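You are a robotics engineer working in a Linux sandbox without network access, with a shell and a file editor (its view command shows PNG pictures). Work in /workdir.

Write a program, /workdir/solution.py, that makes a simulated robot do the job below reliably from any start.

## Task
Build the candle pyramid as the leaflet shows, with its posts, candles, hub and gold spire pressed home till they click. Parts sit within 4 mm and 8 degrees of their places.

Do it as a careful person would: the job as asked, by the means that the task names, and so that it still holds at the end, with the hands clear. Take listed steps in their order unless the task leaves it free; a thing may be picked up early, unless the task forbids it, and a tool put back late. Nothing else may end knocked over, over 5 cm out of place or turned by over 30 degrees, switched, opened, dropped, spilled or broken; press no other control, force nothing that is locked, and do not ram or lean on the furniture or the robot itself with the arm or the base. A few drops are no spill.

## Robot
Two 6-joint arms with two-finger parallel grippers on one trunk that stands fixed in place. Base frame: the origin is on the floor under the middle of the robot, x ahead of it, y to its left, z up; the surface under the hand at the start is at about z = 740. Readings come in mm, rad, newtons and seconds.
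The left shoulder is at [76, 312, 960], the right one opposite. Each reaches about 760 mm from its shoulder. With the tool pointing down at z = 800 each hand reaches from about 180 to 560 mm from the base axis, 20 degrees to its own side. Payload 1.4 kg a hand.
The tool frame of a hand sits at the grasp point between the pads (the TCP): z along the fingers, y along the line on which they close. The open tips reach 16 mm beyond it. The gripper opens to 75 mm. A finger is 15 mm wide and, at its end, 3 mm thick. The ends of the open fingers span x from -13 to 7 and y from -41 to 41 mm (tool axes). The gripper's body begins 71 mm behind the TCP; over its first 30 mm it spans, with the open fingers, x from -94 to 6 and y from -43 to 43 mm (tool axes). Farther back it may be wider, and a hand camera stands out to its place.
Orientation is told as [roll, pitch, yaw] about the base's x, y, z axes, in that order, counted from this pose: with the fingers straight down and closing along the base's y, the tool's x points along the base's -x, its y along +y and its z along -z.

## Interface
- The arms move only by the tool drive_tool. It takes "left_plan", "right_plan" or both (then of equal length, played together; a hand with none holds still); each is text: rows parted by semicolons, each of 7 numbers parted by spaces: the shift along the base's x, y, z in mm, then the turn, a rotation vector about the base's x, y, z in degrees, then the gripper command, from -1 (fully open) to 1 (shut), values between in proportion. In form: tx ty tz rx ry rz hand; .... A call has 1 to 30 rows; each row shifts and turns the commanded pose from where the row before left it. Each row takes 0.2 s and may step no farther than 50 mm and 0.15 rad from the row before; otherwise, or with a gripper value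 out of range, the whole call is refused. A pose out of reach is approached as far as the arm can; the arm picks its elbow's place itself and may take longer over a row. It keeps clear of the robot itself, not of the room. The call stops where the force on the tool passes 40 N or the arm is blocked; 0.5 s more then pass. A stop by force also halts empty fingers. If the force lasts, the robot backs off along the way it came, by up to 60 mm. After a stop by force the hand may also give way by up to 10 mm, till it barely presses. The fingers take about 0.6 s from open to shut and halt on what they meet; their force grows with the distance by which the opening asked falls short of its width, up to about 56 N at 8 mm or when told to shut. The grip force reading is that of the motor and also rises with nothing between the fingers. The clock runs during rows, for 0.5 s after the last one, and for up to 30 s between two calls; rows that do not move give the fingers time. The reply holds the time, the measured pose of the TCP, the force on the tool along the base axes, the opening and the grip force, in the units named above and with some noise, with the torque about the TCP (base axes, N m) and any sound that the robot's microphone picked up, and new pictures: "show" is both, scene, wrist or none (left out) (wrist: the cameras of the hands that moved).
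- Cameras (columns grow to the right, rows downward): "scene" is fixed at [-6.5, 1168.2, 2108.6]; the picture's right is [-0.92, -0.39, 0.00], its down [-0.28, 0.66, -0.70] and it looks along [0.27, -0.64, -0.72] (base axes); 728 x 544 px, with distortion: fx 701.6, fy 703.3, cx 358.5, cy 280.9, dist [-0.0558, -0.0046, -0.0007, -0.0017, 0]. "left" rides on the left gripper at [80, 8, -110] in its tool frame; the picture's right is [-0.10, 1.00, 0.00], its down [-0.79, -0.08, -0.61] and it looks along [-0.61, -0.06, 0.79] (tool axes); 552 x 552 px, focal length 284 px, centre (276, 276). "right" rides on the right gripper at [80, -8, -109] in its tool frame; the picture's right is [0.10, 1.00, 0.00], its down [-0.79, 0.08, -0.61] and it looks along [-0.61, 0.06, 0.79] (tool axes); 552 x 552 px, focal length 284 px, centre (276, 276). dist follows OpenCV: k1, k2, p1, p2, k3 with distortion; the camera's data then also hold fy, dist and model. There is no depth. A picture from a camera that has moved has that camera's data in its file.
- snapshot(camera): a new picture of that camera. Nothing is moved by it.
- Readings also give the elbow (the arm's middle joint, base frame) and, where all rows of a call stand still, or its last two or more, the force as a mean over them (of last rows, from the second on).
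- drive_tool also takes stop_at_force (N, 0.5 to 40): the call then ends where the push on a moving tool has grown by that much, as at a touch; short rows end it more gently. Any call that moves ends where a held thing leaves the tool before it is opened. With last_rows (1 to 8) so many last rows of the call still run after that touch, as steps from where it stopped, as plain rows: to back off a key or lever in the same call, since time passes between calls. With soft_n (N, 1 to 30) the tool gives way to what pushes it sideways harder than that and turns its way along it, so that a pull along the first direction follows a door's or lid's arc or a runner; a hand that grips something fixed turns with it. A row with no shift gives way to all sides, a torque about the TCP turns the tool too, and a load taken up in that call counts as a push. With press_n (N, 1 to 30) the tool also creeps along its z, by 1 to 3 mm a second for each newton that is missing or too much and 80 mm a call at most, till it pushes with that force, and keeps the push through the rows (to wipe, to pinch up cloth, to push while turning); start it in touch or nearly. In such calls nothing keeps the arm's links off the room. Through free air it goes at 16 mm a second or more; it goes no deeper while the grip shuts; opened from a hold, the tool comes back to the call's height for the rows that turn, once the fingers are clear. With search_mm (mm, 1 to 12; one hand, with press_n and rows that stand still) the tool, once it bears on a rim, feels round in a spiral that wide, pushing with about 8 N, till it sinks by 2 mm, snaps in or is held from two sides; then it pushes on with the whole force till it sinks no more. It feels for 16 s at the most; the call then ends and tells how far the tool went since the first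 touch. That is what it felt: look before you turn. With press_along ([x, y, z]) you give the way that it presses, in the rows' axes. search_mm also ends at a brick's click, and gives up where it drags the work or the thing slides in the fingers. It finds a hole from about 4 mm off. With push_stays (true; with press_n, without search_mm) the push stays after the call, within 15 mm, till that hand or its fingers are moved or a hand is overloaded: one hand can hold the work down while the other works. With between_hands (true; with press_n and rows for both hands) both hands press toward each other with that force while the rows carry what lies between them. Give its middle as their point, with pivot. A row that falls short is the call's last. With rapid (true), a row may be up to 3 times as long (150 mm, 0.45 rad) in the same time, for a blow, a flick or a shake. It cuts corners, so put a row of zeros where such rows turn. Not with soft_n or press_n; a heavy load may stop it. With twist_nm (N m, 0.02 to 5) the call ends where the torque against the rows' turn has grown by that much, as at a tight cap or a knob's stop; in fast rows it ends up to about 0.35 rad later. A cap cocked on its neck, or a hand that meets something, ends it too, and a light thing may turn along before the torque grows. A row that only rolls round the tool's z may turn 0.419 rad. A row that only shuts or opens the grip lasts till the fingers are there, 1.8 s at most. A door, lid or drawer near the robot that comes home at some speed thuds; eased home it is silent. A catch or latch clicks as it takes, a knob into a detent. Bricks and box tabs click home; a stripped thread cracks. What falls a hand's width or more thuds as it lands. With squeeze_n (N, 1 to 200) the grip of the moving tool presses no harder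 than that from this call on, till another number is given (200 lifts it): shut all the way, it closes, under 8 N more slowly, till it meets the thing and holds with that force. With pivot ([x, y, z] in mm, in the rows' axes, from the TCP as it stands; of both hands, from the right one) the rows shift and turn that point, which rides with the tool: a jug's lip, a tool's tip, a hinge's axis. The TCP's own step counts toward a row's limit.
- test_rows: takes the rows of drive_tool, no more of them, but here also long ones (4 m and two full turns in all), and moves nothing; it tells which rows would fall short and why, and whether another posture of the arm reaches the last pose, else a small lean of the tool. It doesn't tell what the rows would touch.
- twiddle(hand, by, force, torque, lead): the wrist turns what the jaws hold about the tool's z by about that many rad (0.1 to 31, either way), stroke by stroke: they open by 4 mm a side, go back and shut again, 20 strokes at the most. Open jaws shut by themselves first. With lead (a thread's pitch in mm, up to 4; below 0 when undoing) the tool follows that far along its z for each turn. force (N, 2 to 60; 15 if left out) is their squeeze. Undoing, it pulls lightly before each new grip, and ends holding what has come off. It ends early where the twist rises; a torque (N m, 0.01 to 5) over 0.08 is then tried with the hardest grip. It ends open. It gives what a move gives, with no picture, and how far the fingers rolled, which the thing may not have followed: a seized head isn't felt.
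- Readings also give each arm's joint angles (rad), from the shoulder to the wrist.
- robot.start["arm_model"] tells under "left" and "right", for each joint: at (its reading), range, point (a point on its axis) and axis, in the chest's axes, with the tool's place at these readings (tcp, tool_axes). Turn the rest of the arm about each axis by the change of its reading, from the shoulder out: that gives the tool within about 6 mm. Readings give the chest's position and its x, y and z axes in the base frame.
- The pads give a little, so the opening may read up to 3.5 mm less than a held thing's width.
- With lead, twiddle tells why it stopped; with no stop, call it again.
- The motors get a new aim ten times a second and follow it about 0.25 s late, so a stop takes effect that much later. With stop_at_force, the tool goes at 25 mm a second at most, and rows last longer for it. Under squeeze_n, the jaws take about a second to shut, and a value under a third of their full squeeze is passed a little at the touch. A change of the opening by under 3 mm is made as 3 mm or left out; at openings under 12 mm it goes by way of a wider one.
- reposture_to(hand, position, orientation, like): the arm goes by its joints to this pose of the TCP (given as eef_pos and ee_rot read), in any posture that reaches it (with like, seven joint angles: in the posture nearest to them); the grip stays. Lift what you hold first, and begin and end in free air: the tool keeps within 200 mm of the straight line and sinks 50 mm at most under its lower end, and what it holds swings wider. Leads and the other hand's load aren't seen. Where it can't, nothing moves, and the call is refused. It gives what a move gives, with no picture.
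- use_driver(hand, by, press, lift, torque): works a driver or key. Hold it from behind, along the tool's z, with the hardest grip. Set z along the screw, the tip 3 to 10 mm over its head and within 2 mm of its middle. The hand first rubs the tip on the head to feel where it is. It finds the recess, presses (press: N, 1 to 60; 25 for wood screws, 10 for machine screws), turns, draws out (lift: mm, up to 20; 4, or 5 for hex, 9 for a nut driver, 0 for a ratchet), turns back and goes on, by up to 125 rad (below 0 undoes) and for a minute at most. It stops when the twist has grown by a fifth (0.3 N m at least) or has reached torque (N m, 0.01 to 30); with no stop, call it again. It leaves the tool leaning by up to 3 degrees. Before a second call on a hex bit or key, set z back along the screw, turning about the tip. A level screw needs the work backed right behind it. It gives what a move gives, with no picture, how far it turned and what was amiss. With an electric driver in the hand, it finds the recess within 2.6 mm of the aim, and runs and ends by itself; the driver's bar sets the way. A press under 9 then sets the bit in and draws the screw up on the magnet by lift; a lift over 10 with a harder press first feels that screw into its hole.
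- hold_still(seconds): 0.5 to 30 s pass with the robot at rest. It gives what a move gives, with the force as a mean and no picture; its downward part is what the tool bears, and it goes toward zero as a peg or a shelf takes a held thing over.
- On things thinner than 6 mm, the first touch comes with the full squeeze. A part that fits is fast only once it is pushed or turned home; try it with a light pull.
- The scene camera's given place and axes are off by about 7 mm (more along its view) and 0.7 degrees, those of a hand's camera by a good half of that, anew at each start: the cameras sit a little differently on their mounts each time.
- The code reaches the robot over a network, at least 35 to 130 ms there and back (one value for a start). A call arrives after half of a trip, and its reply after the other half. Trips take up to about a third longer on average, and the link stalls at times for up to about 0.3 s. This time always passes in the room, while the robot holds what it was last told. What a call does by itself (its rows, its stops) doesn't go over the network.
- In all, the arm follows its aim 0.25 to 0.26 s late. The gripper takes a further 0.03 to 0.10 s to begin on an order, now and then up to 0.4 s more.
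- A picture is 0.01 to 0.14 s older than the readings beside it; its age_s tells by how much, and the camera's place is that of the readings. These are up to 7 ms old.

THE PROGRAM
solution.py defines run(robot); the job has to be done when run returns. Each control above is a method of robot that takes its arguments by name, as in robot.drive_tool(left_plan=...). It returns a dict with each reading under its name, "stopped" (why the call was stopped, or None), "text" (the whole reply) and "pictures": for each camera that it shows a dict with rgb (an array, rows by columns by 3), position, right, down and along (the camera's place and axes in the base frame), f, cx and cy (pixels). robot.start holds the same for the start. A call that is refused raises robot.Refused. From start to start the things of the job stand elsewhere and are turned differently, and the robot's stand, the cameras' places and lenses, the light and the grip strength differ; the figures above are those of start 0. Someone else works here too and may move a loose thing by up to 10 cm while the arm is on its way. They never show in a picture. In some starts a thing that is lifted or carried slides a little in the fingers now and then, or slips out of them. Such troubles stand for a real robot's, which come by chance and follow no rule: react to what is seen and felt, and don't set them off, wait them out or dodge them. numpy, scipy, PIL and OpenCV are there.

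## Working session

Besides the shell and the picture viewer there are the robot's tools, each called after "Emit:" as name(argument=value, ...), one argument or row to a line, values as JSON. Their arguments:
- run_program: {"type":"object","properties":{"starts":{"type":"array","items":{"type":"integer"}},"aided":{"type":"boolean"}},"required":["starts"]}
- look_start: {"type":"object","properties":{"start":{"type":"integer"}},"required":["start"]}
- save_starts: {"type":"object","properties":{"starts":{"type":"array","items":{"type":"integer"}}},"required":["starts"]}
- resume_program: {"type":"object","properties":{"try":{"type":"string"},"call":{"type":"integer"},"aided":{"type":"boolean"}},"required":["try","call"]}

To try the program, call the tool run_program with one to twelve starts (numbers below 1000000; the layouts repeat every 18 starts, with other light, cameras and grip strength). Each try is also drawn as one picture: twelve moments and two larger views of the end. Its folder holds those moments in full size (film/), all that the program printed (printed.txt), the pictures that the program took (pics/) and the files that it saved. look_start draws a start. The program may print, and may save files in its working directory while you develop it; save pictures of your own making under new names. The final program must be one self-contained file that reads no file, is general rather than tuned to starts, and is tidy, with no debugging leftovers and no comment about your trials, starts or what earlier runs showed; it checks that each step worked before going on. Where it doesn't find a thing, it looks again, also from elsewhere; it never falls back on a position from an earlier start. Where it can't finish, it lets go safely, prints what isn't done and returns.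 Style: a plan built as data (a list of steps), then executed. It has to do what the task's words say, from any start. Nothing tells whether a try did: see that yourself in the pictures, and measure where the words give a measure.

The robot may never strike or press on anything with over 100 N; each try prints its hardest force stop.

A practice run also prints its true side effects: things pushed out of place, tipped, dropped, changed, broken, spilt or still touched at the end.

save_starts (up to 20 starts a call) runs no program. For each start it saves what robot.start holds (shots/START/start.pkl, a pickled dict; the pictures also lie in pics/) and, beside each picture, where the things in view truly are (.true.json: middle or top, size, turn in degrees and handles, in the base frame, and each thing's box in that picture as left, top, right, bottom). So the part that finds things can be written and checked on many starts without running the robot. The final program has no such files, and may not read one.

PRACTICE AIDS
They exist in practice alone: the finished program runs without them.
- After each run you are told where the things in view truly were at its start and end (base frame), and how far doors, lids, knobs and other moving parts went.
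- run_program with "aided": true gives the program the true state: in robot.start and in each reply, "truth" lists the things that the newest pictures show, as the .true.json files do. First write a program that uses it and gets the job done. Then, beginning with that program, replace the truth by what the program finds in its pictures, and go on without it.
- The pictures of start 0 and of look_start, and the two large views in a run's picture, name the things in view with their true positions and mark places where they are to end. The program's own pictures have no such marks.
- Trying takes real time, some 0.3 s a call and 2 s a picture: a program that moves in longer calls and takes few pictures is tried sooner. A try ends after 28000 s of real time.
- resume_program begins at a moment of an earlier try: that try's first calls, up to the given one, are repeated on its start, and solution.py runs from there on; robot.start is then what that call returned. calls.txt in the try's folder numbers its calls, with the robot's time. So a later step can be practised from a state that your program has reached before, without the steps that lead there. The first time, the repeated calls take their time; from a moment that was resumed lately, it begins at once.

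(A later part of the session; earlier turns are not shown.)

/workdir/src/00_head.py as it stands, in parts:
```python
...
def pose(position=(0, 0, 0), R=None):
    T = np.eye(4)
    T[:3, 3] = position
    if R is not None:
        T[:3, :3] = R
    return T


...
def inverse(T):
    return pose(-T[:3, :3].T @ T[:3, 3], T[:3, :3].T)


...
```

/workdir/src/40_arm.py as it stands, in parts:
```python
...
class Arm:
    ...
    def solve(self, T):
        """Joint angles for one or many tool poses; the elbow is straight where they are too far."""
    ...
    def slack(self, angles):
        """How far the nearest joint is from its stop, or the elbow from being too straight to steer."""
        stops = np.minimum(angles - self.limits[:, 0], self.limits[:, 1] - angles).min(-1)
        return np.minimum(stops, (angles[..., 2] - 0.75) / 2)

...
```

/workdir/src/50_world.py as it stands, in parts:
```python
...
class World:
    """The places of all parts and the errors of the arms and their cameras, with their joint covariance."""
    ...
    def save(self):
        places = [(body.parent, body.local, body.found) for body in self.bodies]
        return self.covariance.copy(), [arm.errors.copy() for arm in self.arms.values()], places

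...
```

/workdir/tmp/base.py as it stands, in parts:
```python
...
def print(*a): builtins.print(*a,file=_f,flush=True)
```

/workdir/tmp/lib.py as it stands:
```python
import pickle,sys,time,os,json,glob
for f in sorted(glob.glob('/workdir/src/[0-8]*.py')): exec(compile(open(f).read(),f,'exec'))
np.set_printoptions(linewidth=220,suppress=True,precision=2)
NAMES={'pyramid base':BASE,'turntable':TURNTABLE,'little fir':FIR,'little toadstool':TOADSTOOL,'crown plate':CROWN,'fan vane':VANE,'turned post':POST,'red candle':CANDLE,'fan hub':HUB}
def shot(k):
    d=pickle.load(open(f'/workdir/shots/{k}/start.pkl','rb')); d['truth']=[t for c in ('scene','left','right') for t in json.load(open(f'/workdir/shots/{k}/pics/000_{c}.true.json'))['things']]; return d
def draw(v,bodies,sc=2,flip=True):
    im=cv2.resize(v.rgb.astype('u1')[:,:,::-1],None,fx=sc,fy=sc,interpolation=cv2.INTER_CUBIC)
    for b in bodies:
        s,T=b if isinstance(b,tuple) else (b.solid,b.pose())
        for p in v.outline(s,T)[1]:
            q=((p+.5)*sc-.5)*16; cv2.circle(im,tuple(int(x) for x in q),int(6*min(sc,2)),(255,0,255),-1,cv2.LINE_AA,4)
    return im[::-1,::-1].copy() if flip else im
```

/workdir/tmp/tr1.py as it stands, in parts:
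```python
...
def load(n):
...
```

```bash
cd /workdir; cat src/50_world.py
```

```text
# ---------------------------------------------------------------- what is known of the world

def spread(shift, tilt, height=None, spin=None):
    """Standard deviations of a pose: mm sideways and in height, degrees of tilt and of spin."""
    return np.array([shift, shift, shift if height is None else height,
                     tilt * DEG, tilt * DEG, (tilt if spin is None else spin) * DEG])


JITTER = spread(0.15, 0.15)         # by how much one picture misjudges a part, however many edges it shows
EDGE_NOISE, SIZE_NOISE = 0.6, 0.7   # pixels: of one edge point, and of a part's apparent size


class Body:
    """A solid with a pose on its parent: an arm, another body, or the room."""

    def __init__(self, solid, parent=None, local=np.eye(4), kind=None):
        self.solid, self.parent, self.local, self.kind = solid, parent, local, kind
        self.states, self.seat, self.found = None, None, parent is not None
        self.stock = parent, local

    def pose(self):
        return self.local if self.parent is None else self.parent.pose() @ self.local

    def chain(self):
        """This body and the bodies that it rests on."""
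        return [self] + (self.parent.chain() if isinstance(self.parent, Body) else [])

    def twist(self, size):
        """The small motion of this body, about the base frame's origin, for each error in the filter."""
        H = np.zeros((6, size)) if self.parent is None else self.parent.twist(size)
        if self.states is not None:
            T = self.pose()
            H[:, self.states] += adjoint(pose(T[:3, 3], T[:3, :3] @ self.local[:3, :3].T))
        return H


class World:
    """The places of all parts and the errors of the arms and their cameras, with their joint covariance."""

    def __init__(self, start):
        self.covariance = np.zeros((0, 0))
        self.arms = {name: Arm(name, start) for name in HANDS}
        self.bodies, self.kit = [], []
        self.clicked, self.popped = False, 0    # by the sounds: whether the part last held is home, and how many posts are out
        for name, arm in self.arms.items():
            arm.states = self.grow(ARM_ERRORS)
            arm.camera = self.add(Body(None, arm, inverse(arm.read) @ View(start["pictures"][name]).pose))
            self.loosen(arm.camera, spread(3.5, 0.4))
            arm.fingers = [Body(finger, arm) for finger in FINGERS]
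            arm.palm = Body(PALM, arm)
        self.take(start)
        for kind in LOOSE:
            thing = self.add(Body(kind.solid, kind=kind))
            self.kit.append(thing)
            for member, local in RACKS.get(kind, ()):
                self.kit.append(self.add(Body(member.solid, thing, local, member)))
                self.loosen(self.kit[-1], spread(0.4, 1.5, 0.3))

    @property
    def parts(self):
        return [body for body in self.kit if body.chain()[-1].found]

    def all(self, kind):
        return [body for body in self.kit if body.kind is kind]

    def family(self, body):
        return [other for other in self.kit if body in other.chain()]

    def grow(self, deviations):
        size = len(self.covariance)
        self.covariance = np.pad(self.covariance, (0, len(deviations)))
        self.covariance[size:, size:] = np.diag(np.square(deviations))
        return slice(size, len(self.covariance))

    def add(self, body):
        body.states = self.grow(np.zeros(6))
        self.bodies.append(body)
        return body

    def loosen(self, body, deviations, frame=None):
        """Makes a body's pose less certain; the deviations may be told in some frame on its parent."""
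        A = np.eye(6) if frame is None else adjoint(shifted(frame, -body.local[:3, 3]))
        self.covariance[body.states, body.states] += A @ np.diag(deviations ** 2) @ A.T

    def put(self, body, parent, T, deviations, twist=None):
        """The body is now at about the pose T and rides on this parent.

        What was known of its place is forgotten, unless the twist tells with which errors it goes.
        """
        size = len(self.covariance)
        body.parent, body.local, body.found = parent, T if parent is None else inverse(parent.pose()) @ T, True
        link = np.eye(size)
        link[body.states] = 0
        if twist is not None:
            frame = pose(T[:3, 3], T[:3, :3] @ body.local[:3, :3].T)
            link[body.states] = adjoint(inverse(frame)) @ (twist - (0 if parent is None else parent.twist(size)))
        self.covariance = link @ self.covariance @ link.T
        self.loosen(body, deviations)

    def lose(self, body):
        """Nothing is known of where this body is, but that it was last here."""
        self.put(body, None, body.pose(), np.zeros(6))
        body.found, body.seat = False, None

    def hand_over(self, body, parent, deviations):
        self.put(body, parent, body.pose(), deviations, body.twist(len(self.covariance)))

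    def put_as_seen(self, body, T, view):
        """Puts a body on the table where a picture shows it, and so with that camera's errors."""
        ray, follow = T[:3, 3] - view.pose[:3, 3], np.diag([1.0, 1, 1, 0, 0, 1])
        follow[:3, :3] -= np.outer(ray, UP) / ray[2]
        twist = adjoint(pose(T[:3, 3])) @ follow @ adjoint(pose(-T[:3, 3])) @ view.arm.camera.twist(len(self.covariance))
        rough = max(5, np.ptp(body.solid.skin[:, :2], axis=0).max() / 12)
        self.put(body, None, T, spread(5, 6, 2) if lies(T) else spread(rough, 0.05, 0.05, 6), twist)

    def listen(self, reply):
        """A click fit snaps when it goes home. A post pops when it is levered out, and snaps again when it is back."""
        for sound in re.findall("snap|click|pop", reply["text"].partition("heard")[2]):
            if sound == "pop":
                self.popped = min(self.popped + 1, len(HOLES))
            elif self.popped:
                self.popped -= 1
            else:
                self.clicked = True

    def take(self, reply):
        for arm in self.arms.values():
            way = arm.take(reply)
            if way > 0.003:
                drift, keep = slice(arm.states.start, arm.states.start + 6), np.exp(-0.02 - way / 0.6)
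                arm.errors[:6] *= keep
                self.covariance[drift] *= keep
                self.covariance[:, drift] *= keep
                self.covariance[drift, drift] += np.diag(DRIFT ** 2) * (1 - keep ** 2) * (1 if arm.angles[2] > 0.9 else 25)
            for side, finger in zip((1, -1), arm.fingers):
                finger.local = at(0, side * arm.gap / 2, 0)

    def save(self):
        places = [(body.parent, body.local, body.found) for body in self.bodies]
        return self.covariance.copy(), [arm.errors.copy() for arm in self.arms.values()], places

    def restore(self, saved):
        self.covariance = saved[0].copy()
        for arm, errors in zip(self.arms.values(), saved[1]):
            arm.errors = errors.copy()
        for body, place in zip(self.bodies, saved[2]):
            body.parent, body.local, body.found = place

    def correct(self, change):
        for arm in self.arms.values():
            arm.errors = arm.errors + change[arm.states]
        for body in self.bodies:
            if change[body.states].any():
                body.local = moved(body.local, change[body.states])

    def arrange(self, view):
        grippers = [body for arm in self.arms.values() for body in arm.fingers + [arm.palm]]
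        view.pose = view.arm.camera.pose()
        view.arrange([(body.solid, body.pose()) for body in self.parts + grippers])

    def fit(self, view, bodies):
        """Refines everything by the edges of these bodies in the picture. Returns how well each one matches."""
        size = len(self.covariance)
        total, quality, doubt = np.zeros(size), {}, None
        for narrowing in (1, 0.35, 0.1, 0):
            self.arrange(view)
            view.balance()
            camera = view.arm.camera.twist(size)
            seen, H, lines, jitter = [], [], [], []
            for body in bodies:
                T = body.pose()
                points, pixels, normals, materials = view.outline(body.solid, T)
                if len(points) >= 10:
                    slope = view.edge_jacobian(points, normals)
                    seen.append(body)
                    H.append(adjoint(pose(-T[:3, 3])) @ (body.twist(size) - camera))
                    lines.append((np.c_[slope, np.cross(points - T[:3, 3], slope)], pixels, normals, materials))
                    ray = np.r_[points.mean(0) - view.pose[:3, 3], 0, 0, 0] * SIZE_NOISE / np.linalg.norm(pixels.std(0))
                    jitter.append(np.diag(JITTER ** 2) + np.outer(ray, ray))
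            if not seen:
                return {}
            H = np.vstack(H)
            doubt = H @ self.covariance @ H.T + block_diag(*jitter)
            blocks = [slice(6 * k, 6 * k + 6) for k in range(len(seen))]
            edges = []
            for block, (J, pixels, normals, materials) in zip(blocks, lines):
                blur = np.clip(narrowing * np.sqrt(np.einsum("ni,ij,nj", J, doubt[block, block], J) / len(J)), 0.8, 22)
                reach = round(2.5 * blur) + 3 + round(4 * narrowing)
                edges.append((J, blur, *view.edge_scores(pixels, normals, materials, reach)))
            shift = np.zeros(len(H))
            for cooling in np.geomspace(1.5, 0.25, 6):
                information, pull = np.zeros_like(doubt), np.zeros(len(H))
                for body, block, (J, blur, offsets, scores) in zip(seen, blocks, edges):
                    width = max(cooling * (blur + 2 * narrowing), EDGE_NOISE)
                    found, trust = pick_edges(offsets, scores, J @ shift[block], np.full(len(J), width))
                    weighted = J.T * trust / width ** 2 / max(1, len(J) / 40) ** 0.5
                    information[block, block], pull[block] = weighted @ J, weighted @ found
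                    quality[body] = trust.mean(), len(J)
                gain = np.linalg.inv(np.eye(len(H)) + information @ doubt)
                step = gain @ (pull + information @ H @ total)
                shift = doubt @ step - H @ total
            change = self.covariance @ H.T @ step - total
            self.correct(change)
            total += change
        spill = self.covariance @ H.T
        self.covariance -= spill @ gain @ information @ spill.T
        self.covariance = (self.covariance + self.covariance.T) / 2
        self.arrange(view)
        return {body: quality[body] for body in seen}
```

Emit:
save_starts(
  starts=[544],
)

```text
shots/544: start.pkl, pics/000_scene.true.json, pics/000_right.true.json, pics/000_left.true.json
```

```bash
cd /workdir; cat runs/042_start544/pics/283_right.json; echo; cat src/40_arm.py; cat tmp/ck.py; cat tmp/dev.py
```

```text
{"position": [422.3, 140.6, 837.8], "right": [-0.8761, 0.4657, -0.1253], "down": [-0.1872, -0.0889, 0.9783], "along": [0.4444, 0.8805, 0.1651], "f": 283.8, "cx": 276.0, "cy": 276.0, "age_s": 0.051}


# ---------------------------------------------------------------- arms

JOINTS = [0, 1, 3, 4, 5, 6]
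UPRIGHT = np.array([0, 0, 90, 0, 90, 0]) * DEG
STIFFNESS = np.array([80, 80, 80, 14, 10, 10]) * 1e3            # N mm per rad
FRICTION = np.array([3.7, 9.5, 13, 12.5, 7, 6.5]) * 1e-3        # by how much a joint stays behind its command
SCATTER = np.array([2.5, 3.7, 5.3, 5.3, 3, 2.6]) * 1e-3         # and how much that differs from move to move
SHOULDER = np.eye(6)[1]
SHIFT_AND_TURN = np.repeat([1.0, 2.5e-3, 0.0], [3, 3, 6])
OPENING = 75.0
DRIFT = np.repeat([0.8, 0.2 * DEG], 3)
ARM_ERRORS = np.concatenate([DRIFT, [0.012] * 6, [0.06] * 3, [7] * 3, [0.01] * 3, [0.002] * 6])


class Arm:
    """An arm's kinematics and readings, and how far its tool truly lies from where it is read.

    That error is a sum of: a drift, joint offsets, turns of the tool about the wrist's axes,
    a shift and a turn in the base frame, and the play in each joint.
    """

    def __init__(self, name, start):
        model, chest = start["arm_model"][name], np.array(start["chest position"])
        self.name = name
        self.zero, self.limits = np.array(model["at"])[JOINTS], np.array(model["range"])[JOINTS]
        self.pivots, self.axes = np.array(model["point"])[JOINTS] + chest, unit(np.array(model["axis"])[JOINTS])
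        u, _, vt = np.linalg.svd(np.array(model["tool_axes"]).T)
        self.zero_tool = pose(model["tcp"] + chest, u @ vt)
        tool, jacobian, (foot, shoulder, elbow, wrist, swivel, roll) = self.forward(UPRIGHT)
        self.signs = np.sign(jacobian[3:].sum(0))
        self.foot, self.shoulder = foot[:2], complex(shoulder[0] - foot[0], shoulder[2])
        self.upper, self.fore = complex(*(elbow - shoulder)[::2]), complex(*(wrist - elbow)[::2])
        self.link = swivel[0] - wrist[0]
        self.hand = carry(inverse(tool), (swivel[0], roll[1], roll[2]))
        self.errors, self.states = np.zeros(len(ARM_ERRORS)), None
        self.play, self.friction = np.zeros(6), FRICTION
        self.doubt = np.diag(np.r_[np.zeros(6), [1.2e-3] * 6] ** 2)
        self.opening, self.load = OPENING, None
        self.read = self.angles = None
        self.take(start)
        self.halt()
        self.bound_for, self.failed = self.read, []     # the goal of the last long move, and such goals that led to trouble

    def forward(self, angles):
        """The tool's pose, its Jacobian and the joints' places."""
        T, pivots, axes = np.eye(4), [], []
        for pivot, axis, angle in zip(self.pivots, self.axes, angles - self.zero):
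            pivots.append(carry(T, pivot))
            axes.append(T[:3, :3] @ axis)
            R = turn(axis * angle)
            T = T @ pose(pivot - R @ pivot, R)
        T = T @ self.zero_tool
        return T, np.vstack([np.cross(axes, T[:3, 3] - pivots).T, np.transpose(axes)]), pivots

    def solve(self, T):
        """Joint angles for one or many tool poses; the elbow is straight where they are too far."""
        x, z = T[..., :3, 0], T[..., :3, 2]
        centre = T[..., :3, 3] + T[..., :3, :3] @ self.hand
        out = centre[..., 0] - self.foot[0] + 1j * (centre[..., 1] - self.foot[1])
        along, side = ((v[..., 0] + 1j * v[..., 1]) / out * abs(out) for v in (z, x))
        link = along.real + 1j * z[..., 2]
        link = link / np.maximum(abs(link), 1e-9)
        reach = abs(out) + 1j * centre[..., 2] - self.link * link - self.shoulder
        a, b = abs(self.upper), abs(self.fore)
        bend = np.arccos(np.clip((abs(reach) ** 2 - a * a - b * b) / (2 * a * b), -1, 1))
        upper = np.angle(reach) - np.angle(a + b * np.exp(-1j * bend))
        shoulder = np.angle(self.upper) - upper
        elbow = np.angle(self.fore) - (upper - bend) - shoulder
        swivel = np.arcsin(np.clip(along.imag, -1, 1))
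        level = (side.real + 1j * x[..., 2]) / link
        roll = np.arctan2(side.imag * np.cos(swivel) - level.real * np.sin(swivel), -level.imag)
        wrist = wrap(-np.angle(link) - shoulder - elbow)
        return UPRIGHT + self.signs * np.stack([np.angle(out), shoulder, elbow, wrist, swivel, roll], -1)

    def slack(self, angles):
        """How far the nearest joint is from its stop, or the elbow from being too straight to steer."""
        stops = np.minimum(angles - self.limits[:, 0], self.limits[:, 1] - angles).min(-1)
        return np.minimum(stops, (angles[..., 2] - 0.75) / 2)

    def inward(self, T):
        """The level direction from a pose to the arm's foot."""
        return np.r_[unit(self.foot - T[:2, 3]), 0]

    def trail(self, angles):
        """Reading less command after each joint has gone down, and up. The shoulder rubs more, the more it bears."""
        levers = self.forward(angles)[1][2]
        sag = 0.004 * SHOULDER - levers / STIFFNESS * (self.load.kind.weight if self.load else 0)
        friction = self.friction + SHOULDER * 2.3e-5 * (abs(levers) - 340)
        return np.array([sag + friction, sag - friction])

    def halt(self):
        """The robot has set its command to about where the arm is."""
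        self.command = self.angles
        self.doubt += np.diag((6 * SHIFT_AND_TURN) ** 2)

    def learn(self, run):
        """Corrects the command as it is believed to be, and the friction, by where a free move has ended."""
        went = abs(run) > 0.004
        H = np.hstack([np.linalg.inv(self.forward(self.angles)[1]), -np.diag(np.sign(run))])
        miss = (self.angles - self.command - np.choose(run > 0, self.trail(self.angles)))[went]
        self.doubt += np.diag((0.18 * SHIFT_AND_TURN) ** 2)
        variance = H[went] @ self.doubt @ H[went].T + np.diag((SCATTER * (1 + 0.5 * (abs(run).max() > 0.3)))[went] ** 2)
        surprise = max(1, miss @ np.linalg.solve(variance, miss) / 20)
        gain = self.doubt @ H[went].T @ np.linalg.inv(variance * surprise)
        change = gain @ miss
        self.doubt -= gain @ H[went] @ self.doubt
        self.command, self.friction = self.command + H[:, :6] @ change[:6], self.friction + change[6:]

    def take(self, reply):
        """Notes the readings, and returns how far the joints have moved."""
        roll, pitch, yaw = reply[self.name + "_ee_rot"]
        self.read = tool_at(reply[self.name + "_eef_pos"], pitch, yaw, roll)
        self.gap = reply[self.name + "_finger_gap"]
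        self.force = np.array(reply.get(self.name + "_mean force", reply[self.name + "_ft_force"]))
        angles = self.solve(self.read)
        change = angles - (angles if self.angles is None else self.angles)
        self.angles, self.play = angles, np.clip(self.play + change * (abs(change) > 0.002) / 0.005, -1, 1)
        self.effects = self.error_effects(angles)
        return np.linalg.norm(change)

    def error_effects(self, angles):
        jacobian = self.forward(angles)[1]
        turns = np.vstack([np.zeros((3, 3)), jacobian[3:, 3:]])
        return np.hstack([np.eye(6), jacobian, turns, np.eye(6), jacobian * self.play])

    def pose(self):
        return moved(self.read, self.effects @ self.errors)

    def twist(self, size):
        H = np.zeros((6, size))
        H[:, self.states] = adjoint(pose(self.pose()[:3, 3])) @ self.effects
        return H

    def angles_for(self, T):
        """The joint readings at which the tool truly has this pose."""
        angles = self.solve(moved(T, -self.effects @ self.errors))
        for _ in range(2):
            angles = self.solve(moved(T, -self.error_effects(angles) @ self.errors))
        return angles

    def pose_at(self, angles):
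        return moved(self.forward(angles)[0], self.error_effects(angles) @ self.errors)
exec(open('/workdir/tmp/lib.py').read()); exec(open('/workdir/src/90_plan.py').read())
_d = open('/workdir/tmp/dev.py').read(); exec(_d[_d.index('class Pack('):_d.index('def key(')])
def load(f):
    u = Unpack(open(f, 'rb')); u.robot = None; return u.load()[0]


# ======== development harness
import pickle, time, os, glob, functools, traceback, sys
np.set_printoptions(linewidth=220, suppress=True, precision=2)
LOG = open('out.txt', 'w'); T0 = time.time(); ST = {'calls': 0, 'time': 0, 'depth': 0, 'pic': 0, 'truth': []}
def note(*a): print('%3d %4d %4d' % (ST['calls'], ST['time'], time.time() - T0), ' ' * ST['depth'], *a, file=LOG, flush=True)
def brief(x):
    if isinstance(x, Arm): return x.name
    if isinstance(x, Body): return x.kind.name if x.kind else '?'
    if isinstance(x, Kind): return x.name
    if isinstance(x, Step): return str(x)
    if isinstance(x, np.ndarray) and x.shape == (4, 4):
        z = x[:3, 2]; return '<%.1f %.1f %.1f p%d h%d>' % (*x[:3, 3], np.degrees(np.arccos(min(1, abs(z[2])))), np.degrees(np.arctan2(x[0, 1] * -1, x[1, 1])))
    if isinstance(x, (float, np.floating)): return '%.2f' % x
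    if isinstance(x, (int, str, bool, np.bool_)) or x is None: return str(x)
    if isinstance(x, tuple) and len(x) < 7: return '(' + ' '.join(map(brief, x)) + ')'
    return ''
def trace(cls, name, after=None):
    f = getattr(cls, name)
    @functools.wraps(f)
    def g(self, *a, **k):
        if after is None: note(name, *map(brief, a))
        ST['depth'] += 1
        try: r = f(self, *a, **k)
        finally: ST['depth'] -= 1
        if after: note(name, *after(self, r, *a, **k))
        return r
    setattr(cls, name, g)
class Spy:
    def __init__(s, robot): s.robot, s.start, s.Refused = robot, robot.start, robot.Refused
    def __getattr__(s, n):
        def call(**k):
            if ST['calls'] > MAX_CALLS: raise Abort
            r = getattr(s.robot, n)(**k); ST['calls'] += 1; ST['time'] = r.get('time', ST['time'])
            if 'left_eef_pos' in r: ST['last'] = (r['time'], r['left_eef_pos'], r['right_eef_pos'])
            extra = [l for l in r['text'].split('\n') if l and not l.startswith(('time', 'left_', 'right_', 'chest', 'picture')) and 'joints allow' not in l and not l.startswith('stops so far')]
            if extra and n != 'snapshot': note('!!', ' / '.join(extra)[:400])
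            if 'truth' in r and r.get('pictures'): ST['truth'] = r['truth']
            return r
        return call
def tip(arm):
    b = arm.load
    return carry(b.pose(), (0, 0, b.solid.skin[:, 2].min())) if b else arm.pose()[:3, 3]
def off(self, arm):
    if not arm.load or 'seat' not in ST or ST['seat'].part is not arm.load: return ''
    return 'OFF %s tilt %.1f' % (ST['seat'].offset(), np.degrees(np.arccos(min(1, arm.load.pose()[2, 2]))))
TRUE = {'pyramid base': (BASE, 32), 'turntable': (TURNTABLE, 81), 'little fir': (FIR, 27), 'little toadstool': (TOADSTOOL, 20.5), 'turned post': (POST, 63.5), 'red candle': (CANDLE, 35), 'fan hub': (HUB, 16)}
_look = Sight.look
def look(self, arm, *needed, f=_look):
    pic = self.picture; keep = []
    self.picture = lambda a: keep.append(pic(a)) or keep[-1]
    try: return f(self, arm, *needed)
    finally:
        del self.picture
        v = keep[0]; self.world.arrange(v); im = cv2.resize(v.rgb.astype('u1')[:, :, ::-1], None, fx=2, fy=2, interpolation=cv2.INTER_CUBIC)
        for b in self.world.parts + arm.fingers:
            for p in v.outline(b.solid, b.pose())[1]: cv2.circle(im, tuple(int(x) for x in ((p + .5) * 2 - .5) * 16), 12, (255, 0, 255), -1, cv2.LINE_AA, 4)
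        cv2.imwrite('v%04d.jpg' % ST['calls'], im[::-1, ::-1][330:])
        pickle.dump((v.rgb.astype('u1'), arm.name, v.pose, arm.pose(), arm.gap, [(b.kind.name, b.pose(), self.quality.get(b), b is arm.load) for b in self.world.parts], ST['truth']), open('p%04d.pkl' % ST['calls'], 'wb'))
        q = self.quality; show = list(needed) + [b for b in q if b not in needed and b.kind and (b.kind is BASE or q[b][0] < SURE and q[b][1] > 30)]
        arm = arm if f is _look else self.world.arms[OTHER_HAND[arm.name]]
        note('look' if f is _look else 'WATCH', arm.name, ' '.join('%s %.2f/%d' % (b.kind.name[:6], *q.get(b, (0, 0))) for b in show), off(self, arm), 'hand %s' % arm.load.local[:3, 3] if arm.load else '')
Sight.look = look; _watch = Sight.watch; Sight.watch = lambda s, a, p: look(s, a, p, f=_watch)
for n in ('reach', 'stroke', 'put_aside', 'aim', 'pick', 'let_go', 'turn_rotor', 'fit', 'align', 'search', 'relay', 'set_down', 'recover', 'survey', 'press_on', 'press_down', 'stand_by', 'shove'):
    if hasattr(Builder, n): trace(Builder, n)
for n in ('enter', 'sink', 'bottom_out'): trace(Seating, n)
_sinit = Seating.__init__
def sinit(self, *a): _sinit(self, *a); ST['seat'] = self; note('seating')
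Seating.__init__ = sinit
_tinit = Trouble.__init__
class Abort(Exception): pass
def tinit(self, *a):
    note('TROUBLE', a[0]); _tinit(self, *a); ST['troubles'] = ST.get('troubles', 0) + 1
    if ST['troubles'] > MAX_TROUBLES: raise Abort
MAX_TROUBLES = 99; MAX_CALLS = 1000
Trouble.__init__ = tinit
trace(Builder, 'misfit', lambda s, r, *a: ('%.2f aside %.2f high %.1f deg, clicks %d popped %d' % (r[0], r[1], r[2] / DEG, s.world.clicked, s.world.popped),))
trace(Builder, 'stroke_plan', lambda s, r, *a: (brief(r),))

trace(Moves, 'coax', lambda s, r, arm, *a: ('F', arm.force, off(s, arm)))
trace(Sight, 'confirm', lambda s, r, v, b, h, g, *a: (b.kind.name, brief(h), len(g), r, brief(b.pose()) if r else '', s.quality.get(b) if r else ''))
trace(Sight, 'mend', lambda s, r, v, b: (b.kind.name, s.quality.get(b), brief(b.pose())))
trace(Moves, 'travel', lambda s, r, arm, T: (arm.name, brief(T), gap_between(T, arm.pose())[:3], 'q3 %.2f' % arm.angles[2]))
trace(Moves, 'line', lambda s, r, arm, *T, **k: (brief(T[-1]), 'err', gap_between(T[-1], arm.pose())[:3], 'F', arm.force, off(s, arm)))
trace(Moves, 'push', lambda s, r, arm, f, *a: (f, 'F', arm.force, 'gap', arm.gap, off(s, arm)))
trace(Moves, 'relax', lambda s, r, arm: ('F', arm.force, off(s, arm)))
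trace(Moves, 'grip', lambda s, r, arm, o: (brief(o), 'gap', arm.gap, 'F', arm.force))
DROPS = []; FORCE_DROPS = False
_send = Moves.send
def send(self, arm, commands):
    if arm.load and arm.load.kind.name in DROPS and 'seat' in ST and ST['seat'].part is arm.load and len(commands) > 5:
        DROPS.remove(arm.load.kind.name); f = ST['rng'].uniform(.25, 1); note('FORCED DROP', arm.load.kind.name, '%.2f' % f)
        _send(self, arm, commands[:int(f * len(commands)) + 1]); note('dropped at', brief(arm.load.pose())); self.grip(arm, arm.gap + 10); self.grip(arm, 0.0); raise Trouble('forced drop')
    return _send(self, arm, commands)
Moves.send = send
class Pack(pickle.Pickler):
    def persistent_id(s, o):
        if isinstance(o, (Kind, Solid, Step)): return next(i for i, x in enumerate(shared()) if x is o)
        if isinstance(o, Spy): return 'robot'
        if isinstance(o, type) and o.__name__ in CLASSES: return o.__name__
class Unpack(pickle.Unpickler):
    def persistent_load(s, i): return s.robot if i == 'robot' else globals()[i] if isinstance(i, str) else shared()[i]
CLASSES = 'Builder World Arm Body Sight Moves'.split()
def shared():
    kinds = [BASE, POST_RACK, VANE_RACK, TURNTABLE, FIR, TOADSTOOL, POST, CANDLE, CROWN, HUB, VANE, SPIRE]
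    return kinds + [k.solid for k in kinds] + FINGERS + [PALM] + PLAN
def key(last): return '%.1f_%s' % (last[0], '_'.join('%.0f' % x for x in (*last[1], *last[2])))
def checkpoint(b, index):
    a = b.active; b.moves.send(a, [a.command])
    with open('ck_%s.pkl' % key(ST['last']), 'wb') as f: Pack(f).dump((b, index, ST['calls']))
    note('CHECKPOINT before step', index, 'call', ST['calls'], 'real %d s' % (time.time() - T0))
def begin(robot):
    robot = Spy(robot); st = robot.start
    if st.get('time', 0) > 1:
        now = np.r_[st['time'], st['left_eef_pos'], st['right_eef_pos']]
        far = lambda f: np.abs(np.float64(os.path.basename(f)[3:-4].split('_')) - now).max()
        f = min(sorted(glob.glob('/workdir/runs/*/ck_*.pkl'), reverse=True), key=far); note('resume', f, now); assert far(f) < 4, now
        u = Unpack(open(f, 'rb')); u.robot = robot; b, index, ST['calls'] = u.load(); w = b.world
        w.clicked = False
        return b, index
    return Builder(robot), -1
def run(robot):
    b, first = begin(robot); first = max(first, 0)
    ST['rng'] = np.random.default_rng(int(abs(robot.start['right_eef_pos'][0] * 1000 + robot.start['left_eef_pos'][1] * 10)))
    if FORCE_DROPS: DROPS.append(str(ST['rng'].choice(['fir', 'fir', 'fir', 'toadstool', 'candle'])))
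    try:
        for i in range(first, min(len(PLAN), first + STEPS)):
            note('=== STEP', i, PLAN[i])
            if carry_out(b, PLAN[i]): 
                note('GAVE UP'); print('GAVE UP at', i)
                if not (FORCE_DROPS and PLAN[i].kind in (FIR, TOADSTOOL, CANDLE) and not b.active.load): break
                x = b.spare(PLAN[i].kind)[0]; x.seat = PLAN[i]; x.found = True
            checkpoint(b, i + 1)
    except Exception:
        note(traceback.format_exc()); print(traceback.format_exc()[-300:])
```

```bash
cd /workdir; cat > tmp/a544.py <<'E'
exec(open('/workdir/tmp/lib.py').read())
import json, pickle
np.set_printoptions(linewidth=200, suppress=True, precision=1)
st = pickle.load(open('shots/544/start.pkl','rb'))
for f in ('scene','left','right'):
    for t in json.load(open(f'shots/544/pics/000_{f}.true.json')) if True else []:
        s = json.dumps(t)
        if f=='scene' and any(k in s for k in ('candle','rack','base','holder')): print(s[:230])
w = World(st)
for n in ('280_left','283_right','289_left','294_right','300_left','305_right','311_left','314_right','319_left','321_left','330_left'):
    j = json.load(open(f'runs/042_start544/pics/{n}.json')); arm = w.arms[n.split('_')[1]]
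    cam = pose(j['position'], np.array([j['right'], j['down'], j['along']]).T)
    tool = cam @ inverse(arm.camera.local); q = arm.solve(tool)
    print(n, tool[:3,3], 'pitch', round(np.degrees(np.arccos(-tool[2,2]))), 'q', np.round(q,2).tolist(), 'slack %.2f' % arm.slack(q))
E
python3 tmp/a544.py 2>&1 | tail -30; sed -n 1,200p src/65_moves.py
```

```text
280_left [457.7   7.5 939.3] pitch 46 q [0.63, 0.34, 1.75, 0.24, 1.56, -0.03] slack 0.50
283_right [483.7 260.2 855.9] pitch 62 q [0.91, 1.18, 0.84, 0.04, 1.47, -0.09] slack 0.04
289_left [399.5 426.2 865.7] pitch 39 q [-0.36, 0.07, 2.35, 0.05, 1.54, -0.06] slack 0.71
294_right [472.2 272.3 871.2] pitch 63 q [1.0, 1.2, 0.76, 0.1, 1.84, 0.13] slack 0.00
300_left [439.3 368.2 866.9] pitch 39 q [-0.18, 0.14, 2.26, 0.05, 1.55, -0.04] slack 0.76
305_right [481.4 266.8 869.9] pitch 63 q [0.87, 1.23, 0.69, 0.16, 1.27, -0.19] slack -0.03
311_left [370.7 277.3 945.2] pitch 20 q [0.06, 0.01, 1.95, 0.84, 1.56, 0.03] slack 0.60
314_right [471.6 264.2 863.4] pitch 63 q [1.0, 1.17, 0.83, 0.06, 1.84, 0.13] slack 0.04
319_left [429.  407.3 866.3] pitch 39 q [-0.28, 0.14, 2.26, 0.05, 1.57, -0.04] slack 0.76
321_left [438.7 402.6 815.1] pitch 39 q [-0.24, 0.31, 2.31, -0.16, 1.65, 0.09] slack 0.75
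330_left [361.9 364.5 943.8] pitch 19 q [-0.21, 0.01, 1.96, 0.84, 1.58, 0.04] slack 0.60


# ---------------------------------------------------------------- moving

RUN_UP = 0.011
FLEX = 0.2                              # mm per newton
GREATEST_LAG = np.array([120, 0.34])    # shift and turn of the tool behind its command, short of counting as blocked
LEAFLET = 650.0                         # the x up to which the table is surely clear of the leaflet
OVER_ALL = TABLE + 290                  # the z from which on the fingers are clear of the whole pyramid


def gripper_points(opening):
    """Points on the fingers and on the rest of the gripper, in the tool's frame."""
    fingers = [finger.skin[::3] + (0, side * opening / 2, 0) for side, finger in zip((1, -1), FINGERS)]
    return np.vstack(fingers), np.vstack([PALM.skin, CAMERA.skin])


def beyond(points):
    """How far the points reach into the strip behind the work in which the leaflet stands, leaning back."""
    x, y, z = points.T
    return np.max(x - LEAFLET - 0.25 * (z - TABLE) - 2 * np.maximum(abs(y + 100) - 300, 0))


class Obstacles:
    """The table, the robot's front and the surfaces of some (solid, pose) pairs."""

    def __init__(self, solids):
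        self.tree = cKDTree(np.vstack([carry(T, solid.skin) for solid, T in solids] + [np.zeros((1, 3))]))

    def clearance(self, points, enough=25.0):
        x, _, z = points.T
        front = np.maximum(x - 150, np.minimum(z - 842, x - 112))
        return min(self.tree.query(points, distance_upper_bound=enough)[0].min(), z.min() - TABLE, front.min(), enough)


def placed(bodies):
    return [(body.solid, body.pose()) for body in bodies]


class Moves:
    """Drives the arms. Friction leaves each joint short of its command, so commands lead by as much."""

    def __init__(self, robot, world):
        self.robot, self.world = robot, world

    def send(self, arm, commands):
        """Plays a list of joint commands, one row each, or more where a step is too long."""
        rows, last, grip = [], arm.forward(arm.command)[0], 1 - 2 * arm.opening / OPENING
        for command in commands:
            T = arm.forward(command)[0]
            step = gap_between(last, T)
            count = int(max(np.linalg.norm(step[:3]) / 48, np.linalg.norm(step[3:]) / 0.145)) + 1
            rows += [" ".join(f"{x:.4f}" for x in (*step[:3] / count, *step[3:] / count / DEG, grip))] * count
            last = T
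        for first in range(0, len(rows), 30):
            reply = self.robot.drive_tool(**{arm.name + "_plan": ";".join(rows[first:first + 30])})
            self.world.take(reply)
            self.world.listen(reply)
            if reply["stopped"] or "out of reach" in reply["text"]:
                arm.halt()
                raise Trouble(f"the {arm.name} arm stopped short")
        arm.command = commands[-1]

    def glide(self, arm, path, stride=40.0, free=True):
        """Goes through these joint readings. In free air it learns by how much the joints trail."""
        commands, last, run, trail = [arm.command], arm.angles, np.zeros(6), arm.trail(path[-1])
        for goal in path:
            way = goal - last
            moving = abs(way) > 0.0008
            run = np.where(moving & (way * run < 0), 0, run) + way * moving
            lead = np.choose(run > 0, trail)
            length = np.linalg.norm(gap_between(arm.forward(last)[0], arm.forward(goal)[0])[:3])
            count = int(max(length, 350 * abs(way).max()) / stride) + 1
            for k in range(0 if len(commands) == 1 else 1, count + 1):
                commands.append(np.where(run != 0, last + way * k / count - lead, commands[-1]))
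            last = goal
        self.send(arm, commands[1:] + commands[-1:])
        if free and abs(arm.angles - last).max() > 0.08:
            raise Trouble(f"the {arm.name} arm did not get there")
        if free:
            arm.learn(run)

    def line(self, arm, *goals, stride=15.0, free=True):
        """Goes along straight lines through these true poses of the tool."""
        path, T = [], arm.pose()
        for goal in goals:
            step = gap_between(T, goal)
            count = int(max(np.linalg.norm(step[:3]), 150 * np.linalg.norm(step[3:])) / stride) + 1
            path += [arm.angles_for(moved(T, step * (k + 1) / count)) for k in range(count)]
            T = goal
        if arm.slack(np.array(path)).min() < -0.1:
            raise Trouble(f"the {arm.name} arm does not reach")
        self.glide(arm, path, 1.5 * stride, free)

    def rise(self, arm, height):
        self.line(arm, shifted(arm.pose(), UP * height))

    def retreat(self, arm, height):
        """Goes up, unless it is over everything, and as much toward the arm's foot as it has to."""
        if arm.pose()[2, 3] > OVER_ALL:
            return
        inward = arm.inward(arm.pose())
        goals = [shifted(arm.pose(), height * way) for way in (UP, UP + 0.5 * inward, 0.6 * UP + inward, 0.5 * UP, 0.1 * UP)]
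        slacks = [min(arm.slack(arm.angles_for(goal)), 0.05) for goal in goals]
        self.line(arm, goals[np.argmax(slacks)], free=False)

    def swoop(self, arm, goal, height):
        """Comes straight down to the goal from a height. Joints that hardly share in that get a run-up before."""
        low, middle, high = (arm.angles_for(shifted(goal, UP * level)) for level in (0, height, height + 6))
        idle = abs(low - middle) < 0.005
        low[idle] = middle[idle] = (0.65 * low + 0.35 * middle)[idle]
        start = middle - np.where(low < middle, -1, 1) * np.maximum(abs(high - middle), RUN_UP)
        lift = [arm.angles_for(shifted(arm.pose(), UP * 0.8 * height))] if arm.pose()[2, 3] < goal[2, 3] + 0.6 * height else []
        self.glide(arm, lift + [start, middle, low], 7.0)

    def settle(self, arm, goal, tolerances):
        """Comes down anew till the tool rests near the goal. Returns how far off it stays, in tolerances."""
        aim = goal
        for attempt in range(4):
            miss = gap_between(goal, arm.pose())[:3]
            if np.linalg.norm(miss / tolerances) < 1 or attempt == 3:
                return np.linalg.norm(miss / tolerances)
            aim = shifted(aim, -np.clip(0.5 * miss, -2, 2) * (attempt > 0))
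            self.swoop(arm, aim, 10)

    def bear(self, arm, angles, force, point):
        """The command with which the arm, held at these readings, pushes with a force at a point of the tool."""
        T, jacobian, _ = arm.forward(angles)
        torque = jacobian.T @ np.r_[force, np.cross(T[:3, :3] @ point, force)]
        give, (down, up) = torque / STIFFNESS, arm.trail(angles)
        share = np.clip(0.5 + give / (down - up), 0, 1)
        give /= max(1, *np.linalg.norm((jacobian @ give).reshape(2, 3), axis=1) / GREATEST_LAG)
        return angles + give - share * up - (1 - share) * down

    def ramp(self, arm, *commands):
        """Goes through these commands in small steps, and rests at the last."""
        rows = [arm.command]
        for command in commands:
            rows += list(np.linspace(rows[-1], command, int(abs(command - rows[-1]).max() / 0.025) + 2)[1:])
        self.send(arm, rows[1:] + rows[-1:])

    def push(self, arm, force, point, slant=0.0):
        """Presses down where the tool is. Something has to bear it."""
        with suppress(Trouble):
            self.ramp(arm, self.bear(arm, arm.angles, force * (slant * arm.inward(arm.pose()) - UP), point))

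    def relax(self, arm):
        """Stops pushing. Under load the readings lie deeper than the tool does."""
        angles = arm.angles_for(shifted(arm.pose(), UP * FLEX * np.clip(arm.force[2] - 2, 0, 25)))
        with suppress(Trouble):
            self.ramp(arm, self.bear(arm, angles, np.zeros(3), np.zeros(3)))

    def coax(self, arm, point, depth):
        """Leans straight down, which slides a part down a chamfer, and then aims that much deeper."""
        lean, drop = (arm.angles_for(shifted(arm.pose(), -UP * way)) for way in (1, depth))
        lean = self.bear(arm, lean, -UP * 3.0, point)
        self.ramp(arm, lean, lean, self.bear(arm, drop, -UP * 0.4, point))

    def grip(self, arm, opening):
        arm.opening = min(opening, OPENING)
        self.send(arm, [arm.command])

    def travel(self, arm, goal):
        """Goes to a pose by the shortest of some arched ways that keeps clear of everything.

        A place as far back as the leaflet is entered and left only from the front.
        """
        world, arm.bound_for = self.world, goal
        other = world.arms[OTHER_HAND[arm.name]]
        things = [body for body in world.parts if body is not arm.load] + other.fingers + [other.palm]
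        obstacles = Obstacles(placed(things) + [(CAMERA, other.pose())])
        cloud = np.vstack(gripper_points(max(arm.opening, arm.gap)))[::2]
        if arm.load:
            cloud = np.vstack([cloud, carry(arm.load.local, arm.load.solid.skin[::3])])
        ends = (arm.pose(), goal)
        room = [obstacles.clearance(carry(T, cloud)) for T in ends]
        depths = [beyond(carry(T, cloud)) for T in ends]

        def arch(T, depth, height):
            levels = sorted({0, min(height, 70), height})
            backs = [max(0, 0.7 * (level - 70), depth) * (level > 0) for level in levels]
            return [arm.angles_for(shifted(T, UP * level + arm.inward(T) * back)) for level, back in zip(levels, backs)]

        def shortfall(path):
            worst = 0.0
            for a, b in zip(path, path[1:]):
                for angles in np.linspace(a, b, int(abs(b - a).max() / 0.04) + 2)[1:]:
                    T = arm.pose_at(angles)
                    points = carry(T, cloud)
                    need = min(24, *(r - 2 + 0.25 * np.linalg.norm((T - end)[:3, 3]) for r, end in zip(room, ends)))
                    allowed = max(0, *(depth - abs(T[1, 3] - end[1, 3]) for depth, end in zip(depths, ends))) + 5
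                    worst = max(worst, need - obstacles.clearance(points), beyond(points) - allowed)
                    if worst > 12:
                        return worst
            return worst

        ups, downs = ([arch(*end, height) for height in (0, 35, 70, 120, 180, 240)] for end in zip(ends, depths))
        paths = [np.array(up + down[::-1]) for up in ups for down in downs]
        paths = [path for path in paths if arm.slack(path[1:]).min() > -0.02]
        best = (12, None)
```

```bash
cd /workdir; python3 - <<'E'
import json
for f in ('scene','left','right'):
    d = json.load(open(f'shots/544/pics/000_{f}.true.json'))
    d = d if isinstance(d, list) else next(v for v in d.values() if isinstance(v, list))
    for t in d:
        s = json.dumps(t)
        if any(k in s for k in ('candle','rack','base','holder','post')): print(f, s[:200])
E
grep -n "POST_RACK\|^CANDLE\|^RACKS" src/20_shapes.py; python3 - <<'E'
from PIL import Image
ims=[Image.open(f'/workdir/runs/042_start544/pics/{n}.png') for n in ('283_right','289_left','319_left','321_left')]
o=Image.new('RGB',(1104,1104))
for k,i in enumerate(ims): o.paste(i.rotate(180),(k%2*552,k//2*552))
o.save('/workdir/tmp/z2.png')
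E
```

```text
scene {"name": "pyramid base", "centre": [501.0, -47.0, 772.0], "size": [199.0, 230.0, 64.0], "yaw": -89.0, "tilt": 0, "foot_top_z": [740.0, 804.0], "box": [336, 261, 420, 319]}
scene {"name": "turned post", "centre": [525.0, 401.0, 821.0], "size": [18.0, 18.0, 147.0], "yaw": -91.0, "tilt": 0, "foot_top_z": [748.0, 895.0], "box": [269, 188, 277, 220]}
scene {"name": "red candle", "centre": [465.0, 402.0, 781.0], "size": [14.0, 14.0, 70.0], "yaw": -91.0, "tilt": 0, "foot_top_z": [746.0, 816.0], "box": [254, 209, 261, 227]}
scene {"name": "turned post", "centre": [524.0, 346.0, 821.0], "size": [18.0, 18.0, 147.0], "yaw": -91.0, "tilt": 0, "foot_top_z": [748.0, 895.0], "box": [280, 187, 289, 227]}
scene {"name": "red candle", "centre": [464.0, 347.0, 781.0], "size": [14.0, 14.0, 70.0], "yaw": -91.0, "tilt": 0, "foot_top_z": [746.0, 816.0], "box": [266, 216, 273, 235]}
left {"name": "pyramid base", "centre": [501.0, -47.0, 772.0], "size": [199.0, 230.0, 64.0], "yaw": -89.0, "tilt": 0, "foot_top_z": [740.0, 804.0], "box": [0, 191, 170, 329]}
left {"name": "turned post", "centre": [525.0, 401.0, 821.0], "size": [18.0, 18.0, 147.0], "yaw": -91.0, "tilt": 0, "foot_top_z": [748.0, 895.0], "box": [414, 270, 454, 310]}
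left {"name": "red candle", "centre": [465.0, 402.0, 781.0], "size": [14.0, 14.0, 70.0], "yaw": -91.0, "tilt": 0, "foot_top_z": [746.0, 816.0], "box": [428, 233, 462, 267]}
left {"name": "turned post", "centre": [524.0, 346.0, 821.0], "size": [18.0, 18.0, 147.0], "yaw": -91.0, "tilt": 0, "foot_top_z": [748.0, 895.0]}
left {"name": "red candle", "centre": [464.0, 347.0, 781.0], "size": [14.0, 14.0, 70.0], "yaw": -91.0, "tilt": 0, "foot_top_z": [746.0, 816.0], "box": [386, 234, 414, 269]}
right {"name": "pyramid base", "centre": [501.0, -47.0, 772.0], "size": [199.0, 230.0, 64.0], "yaw": -89.0, "tilt": 0, "foot_top_z": [740.0, 804.0], "box": [218, 210, 373, 346]}
right {"name": "turned post", "centre": [525.0, 401.0, 821.0], "size": [18.0, 18.0, 147.0], "yaw": -91.0, "tilt": 0, "foot_top_z": [748.0, 895.0]}
right {"name": "red candle", "centre": [465.0, 402.0, 781.0], "size": [14.0, 14.0, 70.0], "yaw": -91.0, "tilt": 0, "foot_top_z": [746.0, 816.0]}
right {"name": "turned post", "centre": [524.0, 346.0, 821.0], "size": [18.0, 18.0, 147.0], "yaw": -91.0, "tilt": 0, "foot_top_z": [748.0, 895.0], "box": [537, 308, 552, 326]}
right {"name": "red candle", "centre": [464.0, 347.0, 781.0], "size": [14.0, 14.0, 70.0], "yaw": -91.0, "tilt": 0, "foot_top_z": [746.0, 816.0]}
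101:POST_RACK = Kind("post rack", Solid().block(CHERRY, (-51.9, 51.9), (-80, 80), (0, 17.9)), 360)
112:CANDLE = Kind("candle", Solid().lathe(RED, [(0, 6.8), (63.7, 6.8), (70, 3)]).lathe(STEEL, [(70, 0.7), (78, 0.7)]),
131:RACKS = {POST_RACK: [(POST, at(30, y, 17.9)) for y in (-55, 0, 55)] + [(CANDLE, at(-30, y, 6)) for y in (-55, 0, 55)],
133:LOOSE = [BASE, VANE_RACK, POST_RACK, CROWN, TURNTABLE, HUB, FIR, FIR, TOADSTOOL, SPIRE]
```

```bash
cd /workdir; for d in runs/042_*; do echo "== $d"; cut -c1-140 $d/printed.txt; cmp -s $d/solution.py solution.py || echo DIFFERENT; done; echo; grep -nE "open\(|pickle|imwrite|imread|truth|import " solution.py; grep -niE "trial|debug|todo|start [0-9]|earlier run" solution.py; cut -d' ' -f4- runs/042_start545/calls.txt | sort | uniq -c | sort -rn | head
```

```text
== runs/042_start542
The pyramid is built.
== runs/042_start543
The pyramid is built.
== runs/042_start544
fit the fir: the fir has been moved
fit the candle: the candle has been moved
fit the candle: the candle has been moved
fit the candle: the candle has been moved
fit the candle: the candle has been moved
fit the candle: the candle does not show where it should
fit the candle: the candle has been moved
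fit the candle: the fingers missed the candle
fit the candle: the right arm finds no clear way
Not done: fit the candle, fit the candle, fit the candle, fit the crown plate, fit the hub, fit the vane, fit the vane, fit the vane, fit th
== runs/042_start545
fit the hub: the right arm stopped short
fit the hub: the right arm stopped short
The pyramid is built.
== runs/042_start546
The pyramid is built.
== runs/042_start547
The pyramid is built.
== runs/042_start548
fit the crown plate: the fingers do not get round the crown plate
The pyramid is built.
== runs/042_start549
The pyramid is built.
== runs/042_start550
The pyramid is built.
== runs/042_start551
The pyramid is built.
== runs/042_start552
The pyramid is built.
== runs/042_start553
fit the crown plate: the right arm finds no clear way
The pyramid is built.

8:import re
9:from contextlib import suppress
10:from functools import cache
12:import cv2
13:import numpy as np
14:from scipy.linalg import block_diag
15:from scipy.spatial import ConvexHull, cKDTree
    497 drive_tool
    263 snapshot
```

```bash
cd /workdir; python3 - <<'E'
import json, glob, os
fs = sorted(glob.glob('runs/042_start545/pics/*.json'))
calls = [l.split() for l in open('runs/042_start545/calls.txt')]
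snaps = [c for c in calls if len(c) > 3 and c[3] == 'snapshot']
fs = [f for f in fs if not os.path.basename(f).startswith('000')]
print(len(fs), len(snaps))
for f, c in zip(fs, snaps):
    j = json.load(open(f))
    if 330 < int(c[0]) < 560: print(c[0], c[1], os.path.basename(f)[:-5], j['position'])
E
```

```text
263 263
332 591.3 372_left [283.8, 82.5, 920.6]
335 597.9 375_right [417.3, -302.1, 846.2]
337 599.7 377_right [414.9, -301.9, 812.3]
341 604.0 382_right [415.5, -300.4, 842.1]
344 612.5 385_left [257.2, 203.0, 1027.1]
345 612.8 386_right [365.9, -15.1, 996.5]
348 618.6 389_left [257.0, 203.0, 1026.9]
349 619.0 390_right [372.3, -19.0, 975.2]
351 623.1 392_left [256.9, 202.9, 1026.8]
352 623.5 393_right [368.5, -17.9, 974.9]
354 627.5 395_left [256.8, 202.9, 1026.7]
355 627.9 396_right [369.9, -19.0, 975.3]
358 633.9 399_left [256.7, 202.9, 1026.6]
359 634.3 400_right [370.7, -17.7, 977.4]
362 640.3 404_left [256.6, 202.9, 1026.5]
363 640.7 405_right [370.3, -18.8, 975.3]
368 647.7 410_left [256.5, 202.9, 1026.4]
369 648.1 411_right [368.4, -18.1, 953.8]
375 655.0 417_left [256.5, 202.9, 1026.4]
376 655.4 418_right [368.2, -18.9, 990.5]
379 663.4 421_right [360.3, -485.5, 864.2]
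381 665.2 423_right [357.9, -487.7, 831.1]
385 670.1 428_right [359.2, -489.5, 851.0]
391 678.5 434_right [351.6, -310.3, 1126.4]
393 690.3 436_right [423.3, -314.0, 846.3]
395 692.1 438_right [419.8, -318.9, 816.4]
400 699.2 443_right [425.0, -317.5, 836.2]
406 708.6 450_right [343.2, -237.9, 1125.7]
408 719.7 452_right [409.0, -205.0, 848.0]
410 721.5 454_right [413.7, -208.1, 814.4]
416 731.2 460_right [413.2, -204.0, 835.4]
419 739.0 463_left [285.7, 175.1, 1021.7]
420 739.5 464_right [326.9, -59.9, 1009.7]
423 744.5 468_left [285.5, 175.0, 1021.4]
424 744.9 469_right [326.2, -61.4, 988.5]
426 748.0 471_left [285.3, 175.0, 1020.8]
427 748.4 472_right [326.4, -60.7, 988.9]
429 751.6 474_left [285.2, 175.0, 1020.6]
430 751.9 475_right [326.2, -58.7, 988.1]
439 763.8 484_left [284.9, 175.2, 1020.0]
440 764.5 485_right [326.7, -62.4, 1017.1]
443 774.2 488_right [165.2, -339.2, 926.0]
448 787.9 494_right [239.7, -335.5, 929.9]
450 791.4 496_right [234.8, -399.6, 844.3]
452 793.6 498_right [237.4, -399.6, 811.8]
458 805.4 504_right [238.1, -400.5, 835.5]
461 812.6 507_left [253.4, 138.9, 1049.2]
462 812.9 508_right [390.1, -123.3, 1019.5]
465 818.3 511_left [253.5, 138.6, 1049.5]
466 818.6 512_right [390.2, -126.3, 1003.4]
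468 821.9 514_left [253.4, 138.5, 1049.8]
469 822.2 515_right [388.3, -124.4, 1005.8]
471 825.2 517_left [253.5, 138.3, 1049.9]
472 825.5 518_right [388.9, -125.3, 1004.3]
474 828.8 521_left [253.6, 138.2, 1050.0]
475 829.1 522_right [388.6, -125.5, 1004.1]
478 834.3 525_left [253.8, 138.1, 1050.1]
479 834.8 526_right [389.0, -126.7, 1003.0]
481 838.1 528_left [253.9, 137.9, 1050.2]
482 838.4 529_right [386.4, -123.8, 1004.6]
484 841.6 531_left [254.0, 137.8, 1050.3]
485 841.9 532_right [387.1, -124.1, 1005.9]
488 846.9 535_left [254.1, 137.7, 1050.4]
489 847.4 536_right [388.3, -123.8, 1003.5]
497 860.3 544_left [254.3, 137.2, 1050.6]
498 860.9 545_right [384.9, -129.3, 1018.6]
501 865.2 548_right [386.0, -131.0, 1019.2]
503 866.9 550_right [385.1, -130.6, 986.1]
508 878.2 556_right [347.8, -5.0, 1022.6]
510 882.6 558_right [236.4, -307.1, 860.4]
512 884.9 560_right [234.2, -305.7, 827.6]
517 893.2 565_right [233.8, -306.2, 850.3]
520 901.7 568_left [252.5, 139.2, 1048.5]
521 902.0 569_right [388.3, -115.3, 1035.5]
524 907.5 572_left [252.5, 139.2, 1048.3]
525 907.8 573_right [388.7, -116.6, 1016.3]
527 911.0 575_left [252.5, 139.1, 1048.2]
528 911.4 576_right [387.6, -116.1, 1016.6]
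530 914.6 578_left [252.5, 139.1, 1048.1]
531 915.0 579_right [387.9, -116.6, 1016.6]
539 927.6 588_left [252.3, 139.0, 1048.1]
540 928.4 589_right [386.6, -120.9, 1030.1]
543 932.8 592_right [386.0, -124.4, 1032.3]
545 934.6 594_right [384.2, -123.8, 1001.9]
550 945.7 599_right [350.7, -4.6, 1032.6]
552 951.3 601_right [238.0, -352.8, 858.5]
554 953.6 603_right [238.7, -352.5, 828.1]
558 958.5 607_right [238.9, -351.8, 850.1]
```

```bash
cd /workdir; python3 - <<'E'
from PIL import Image, ImageDraw
names='421_right 423_right 428_right 434_right 436_right 438_right 443_right 450_right 452_right 454_right 460_right 464_right'.split()
o=Image.new('RGB',(4*420,3*420))
for k,n in enumerate(names):
    i=Image.open(f'runs/042_start545/pics/{n}.png').convert('RGB').resize((420,420)); ImageDraw.Draw(i).text((5,400),n,fill=(255,255,0)); o.paste(i,(k%4*420,k//4*420))
o.save('tmp/z3.png')
E
```

```text
(no output)
```

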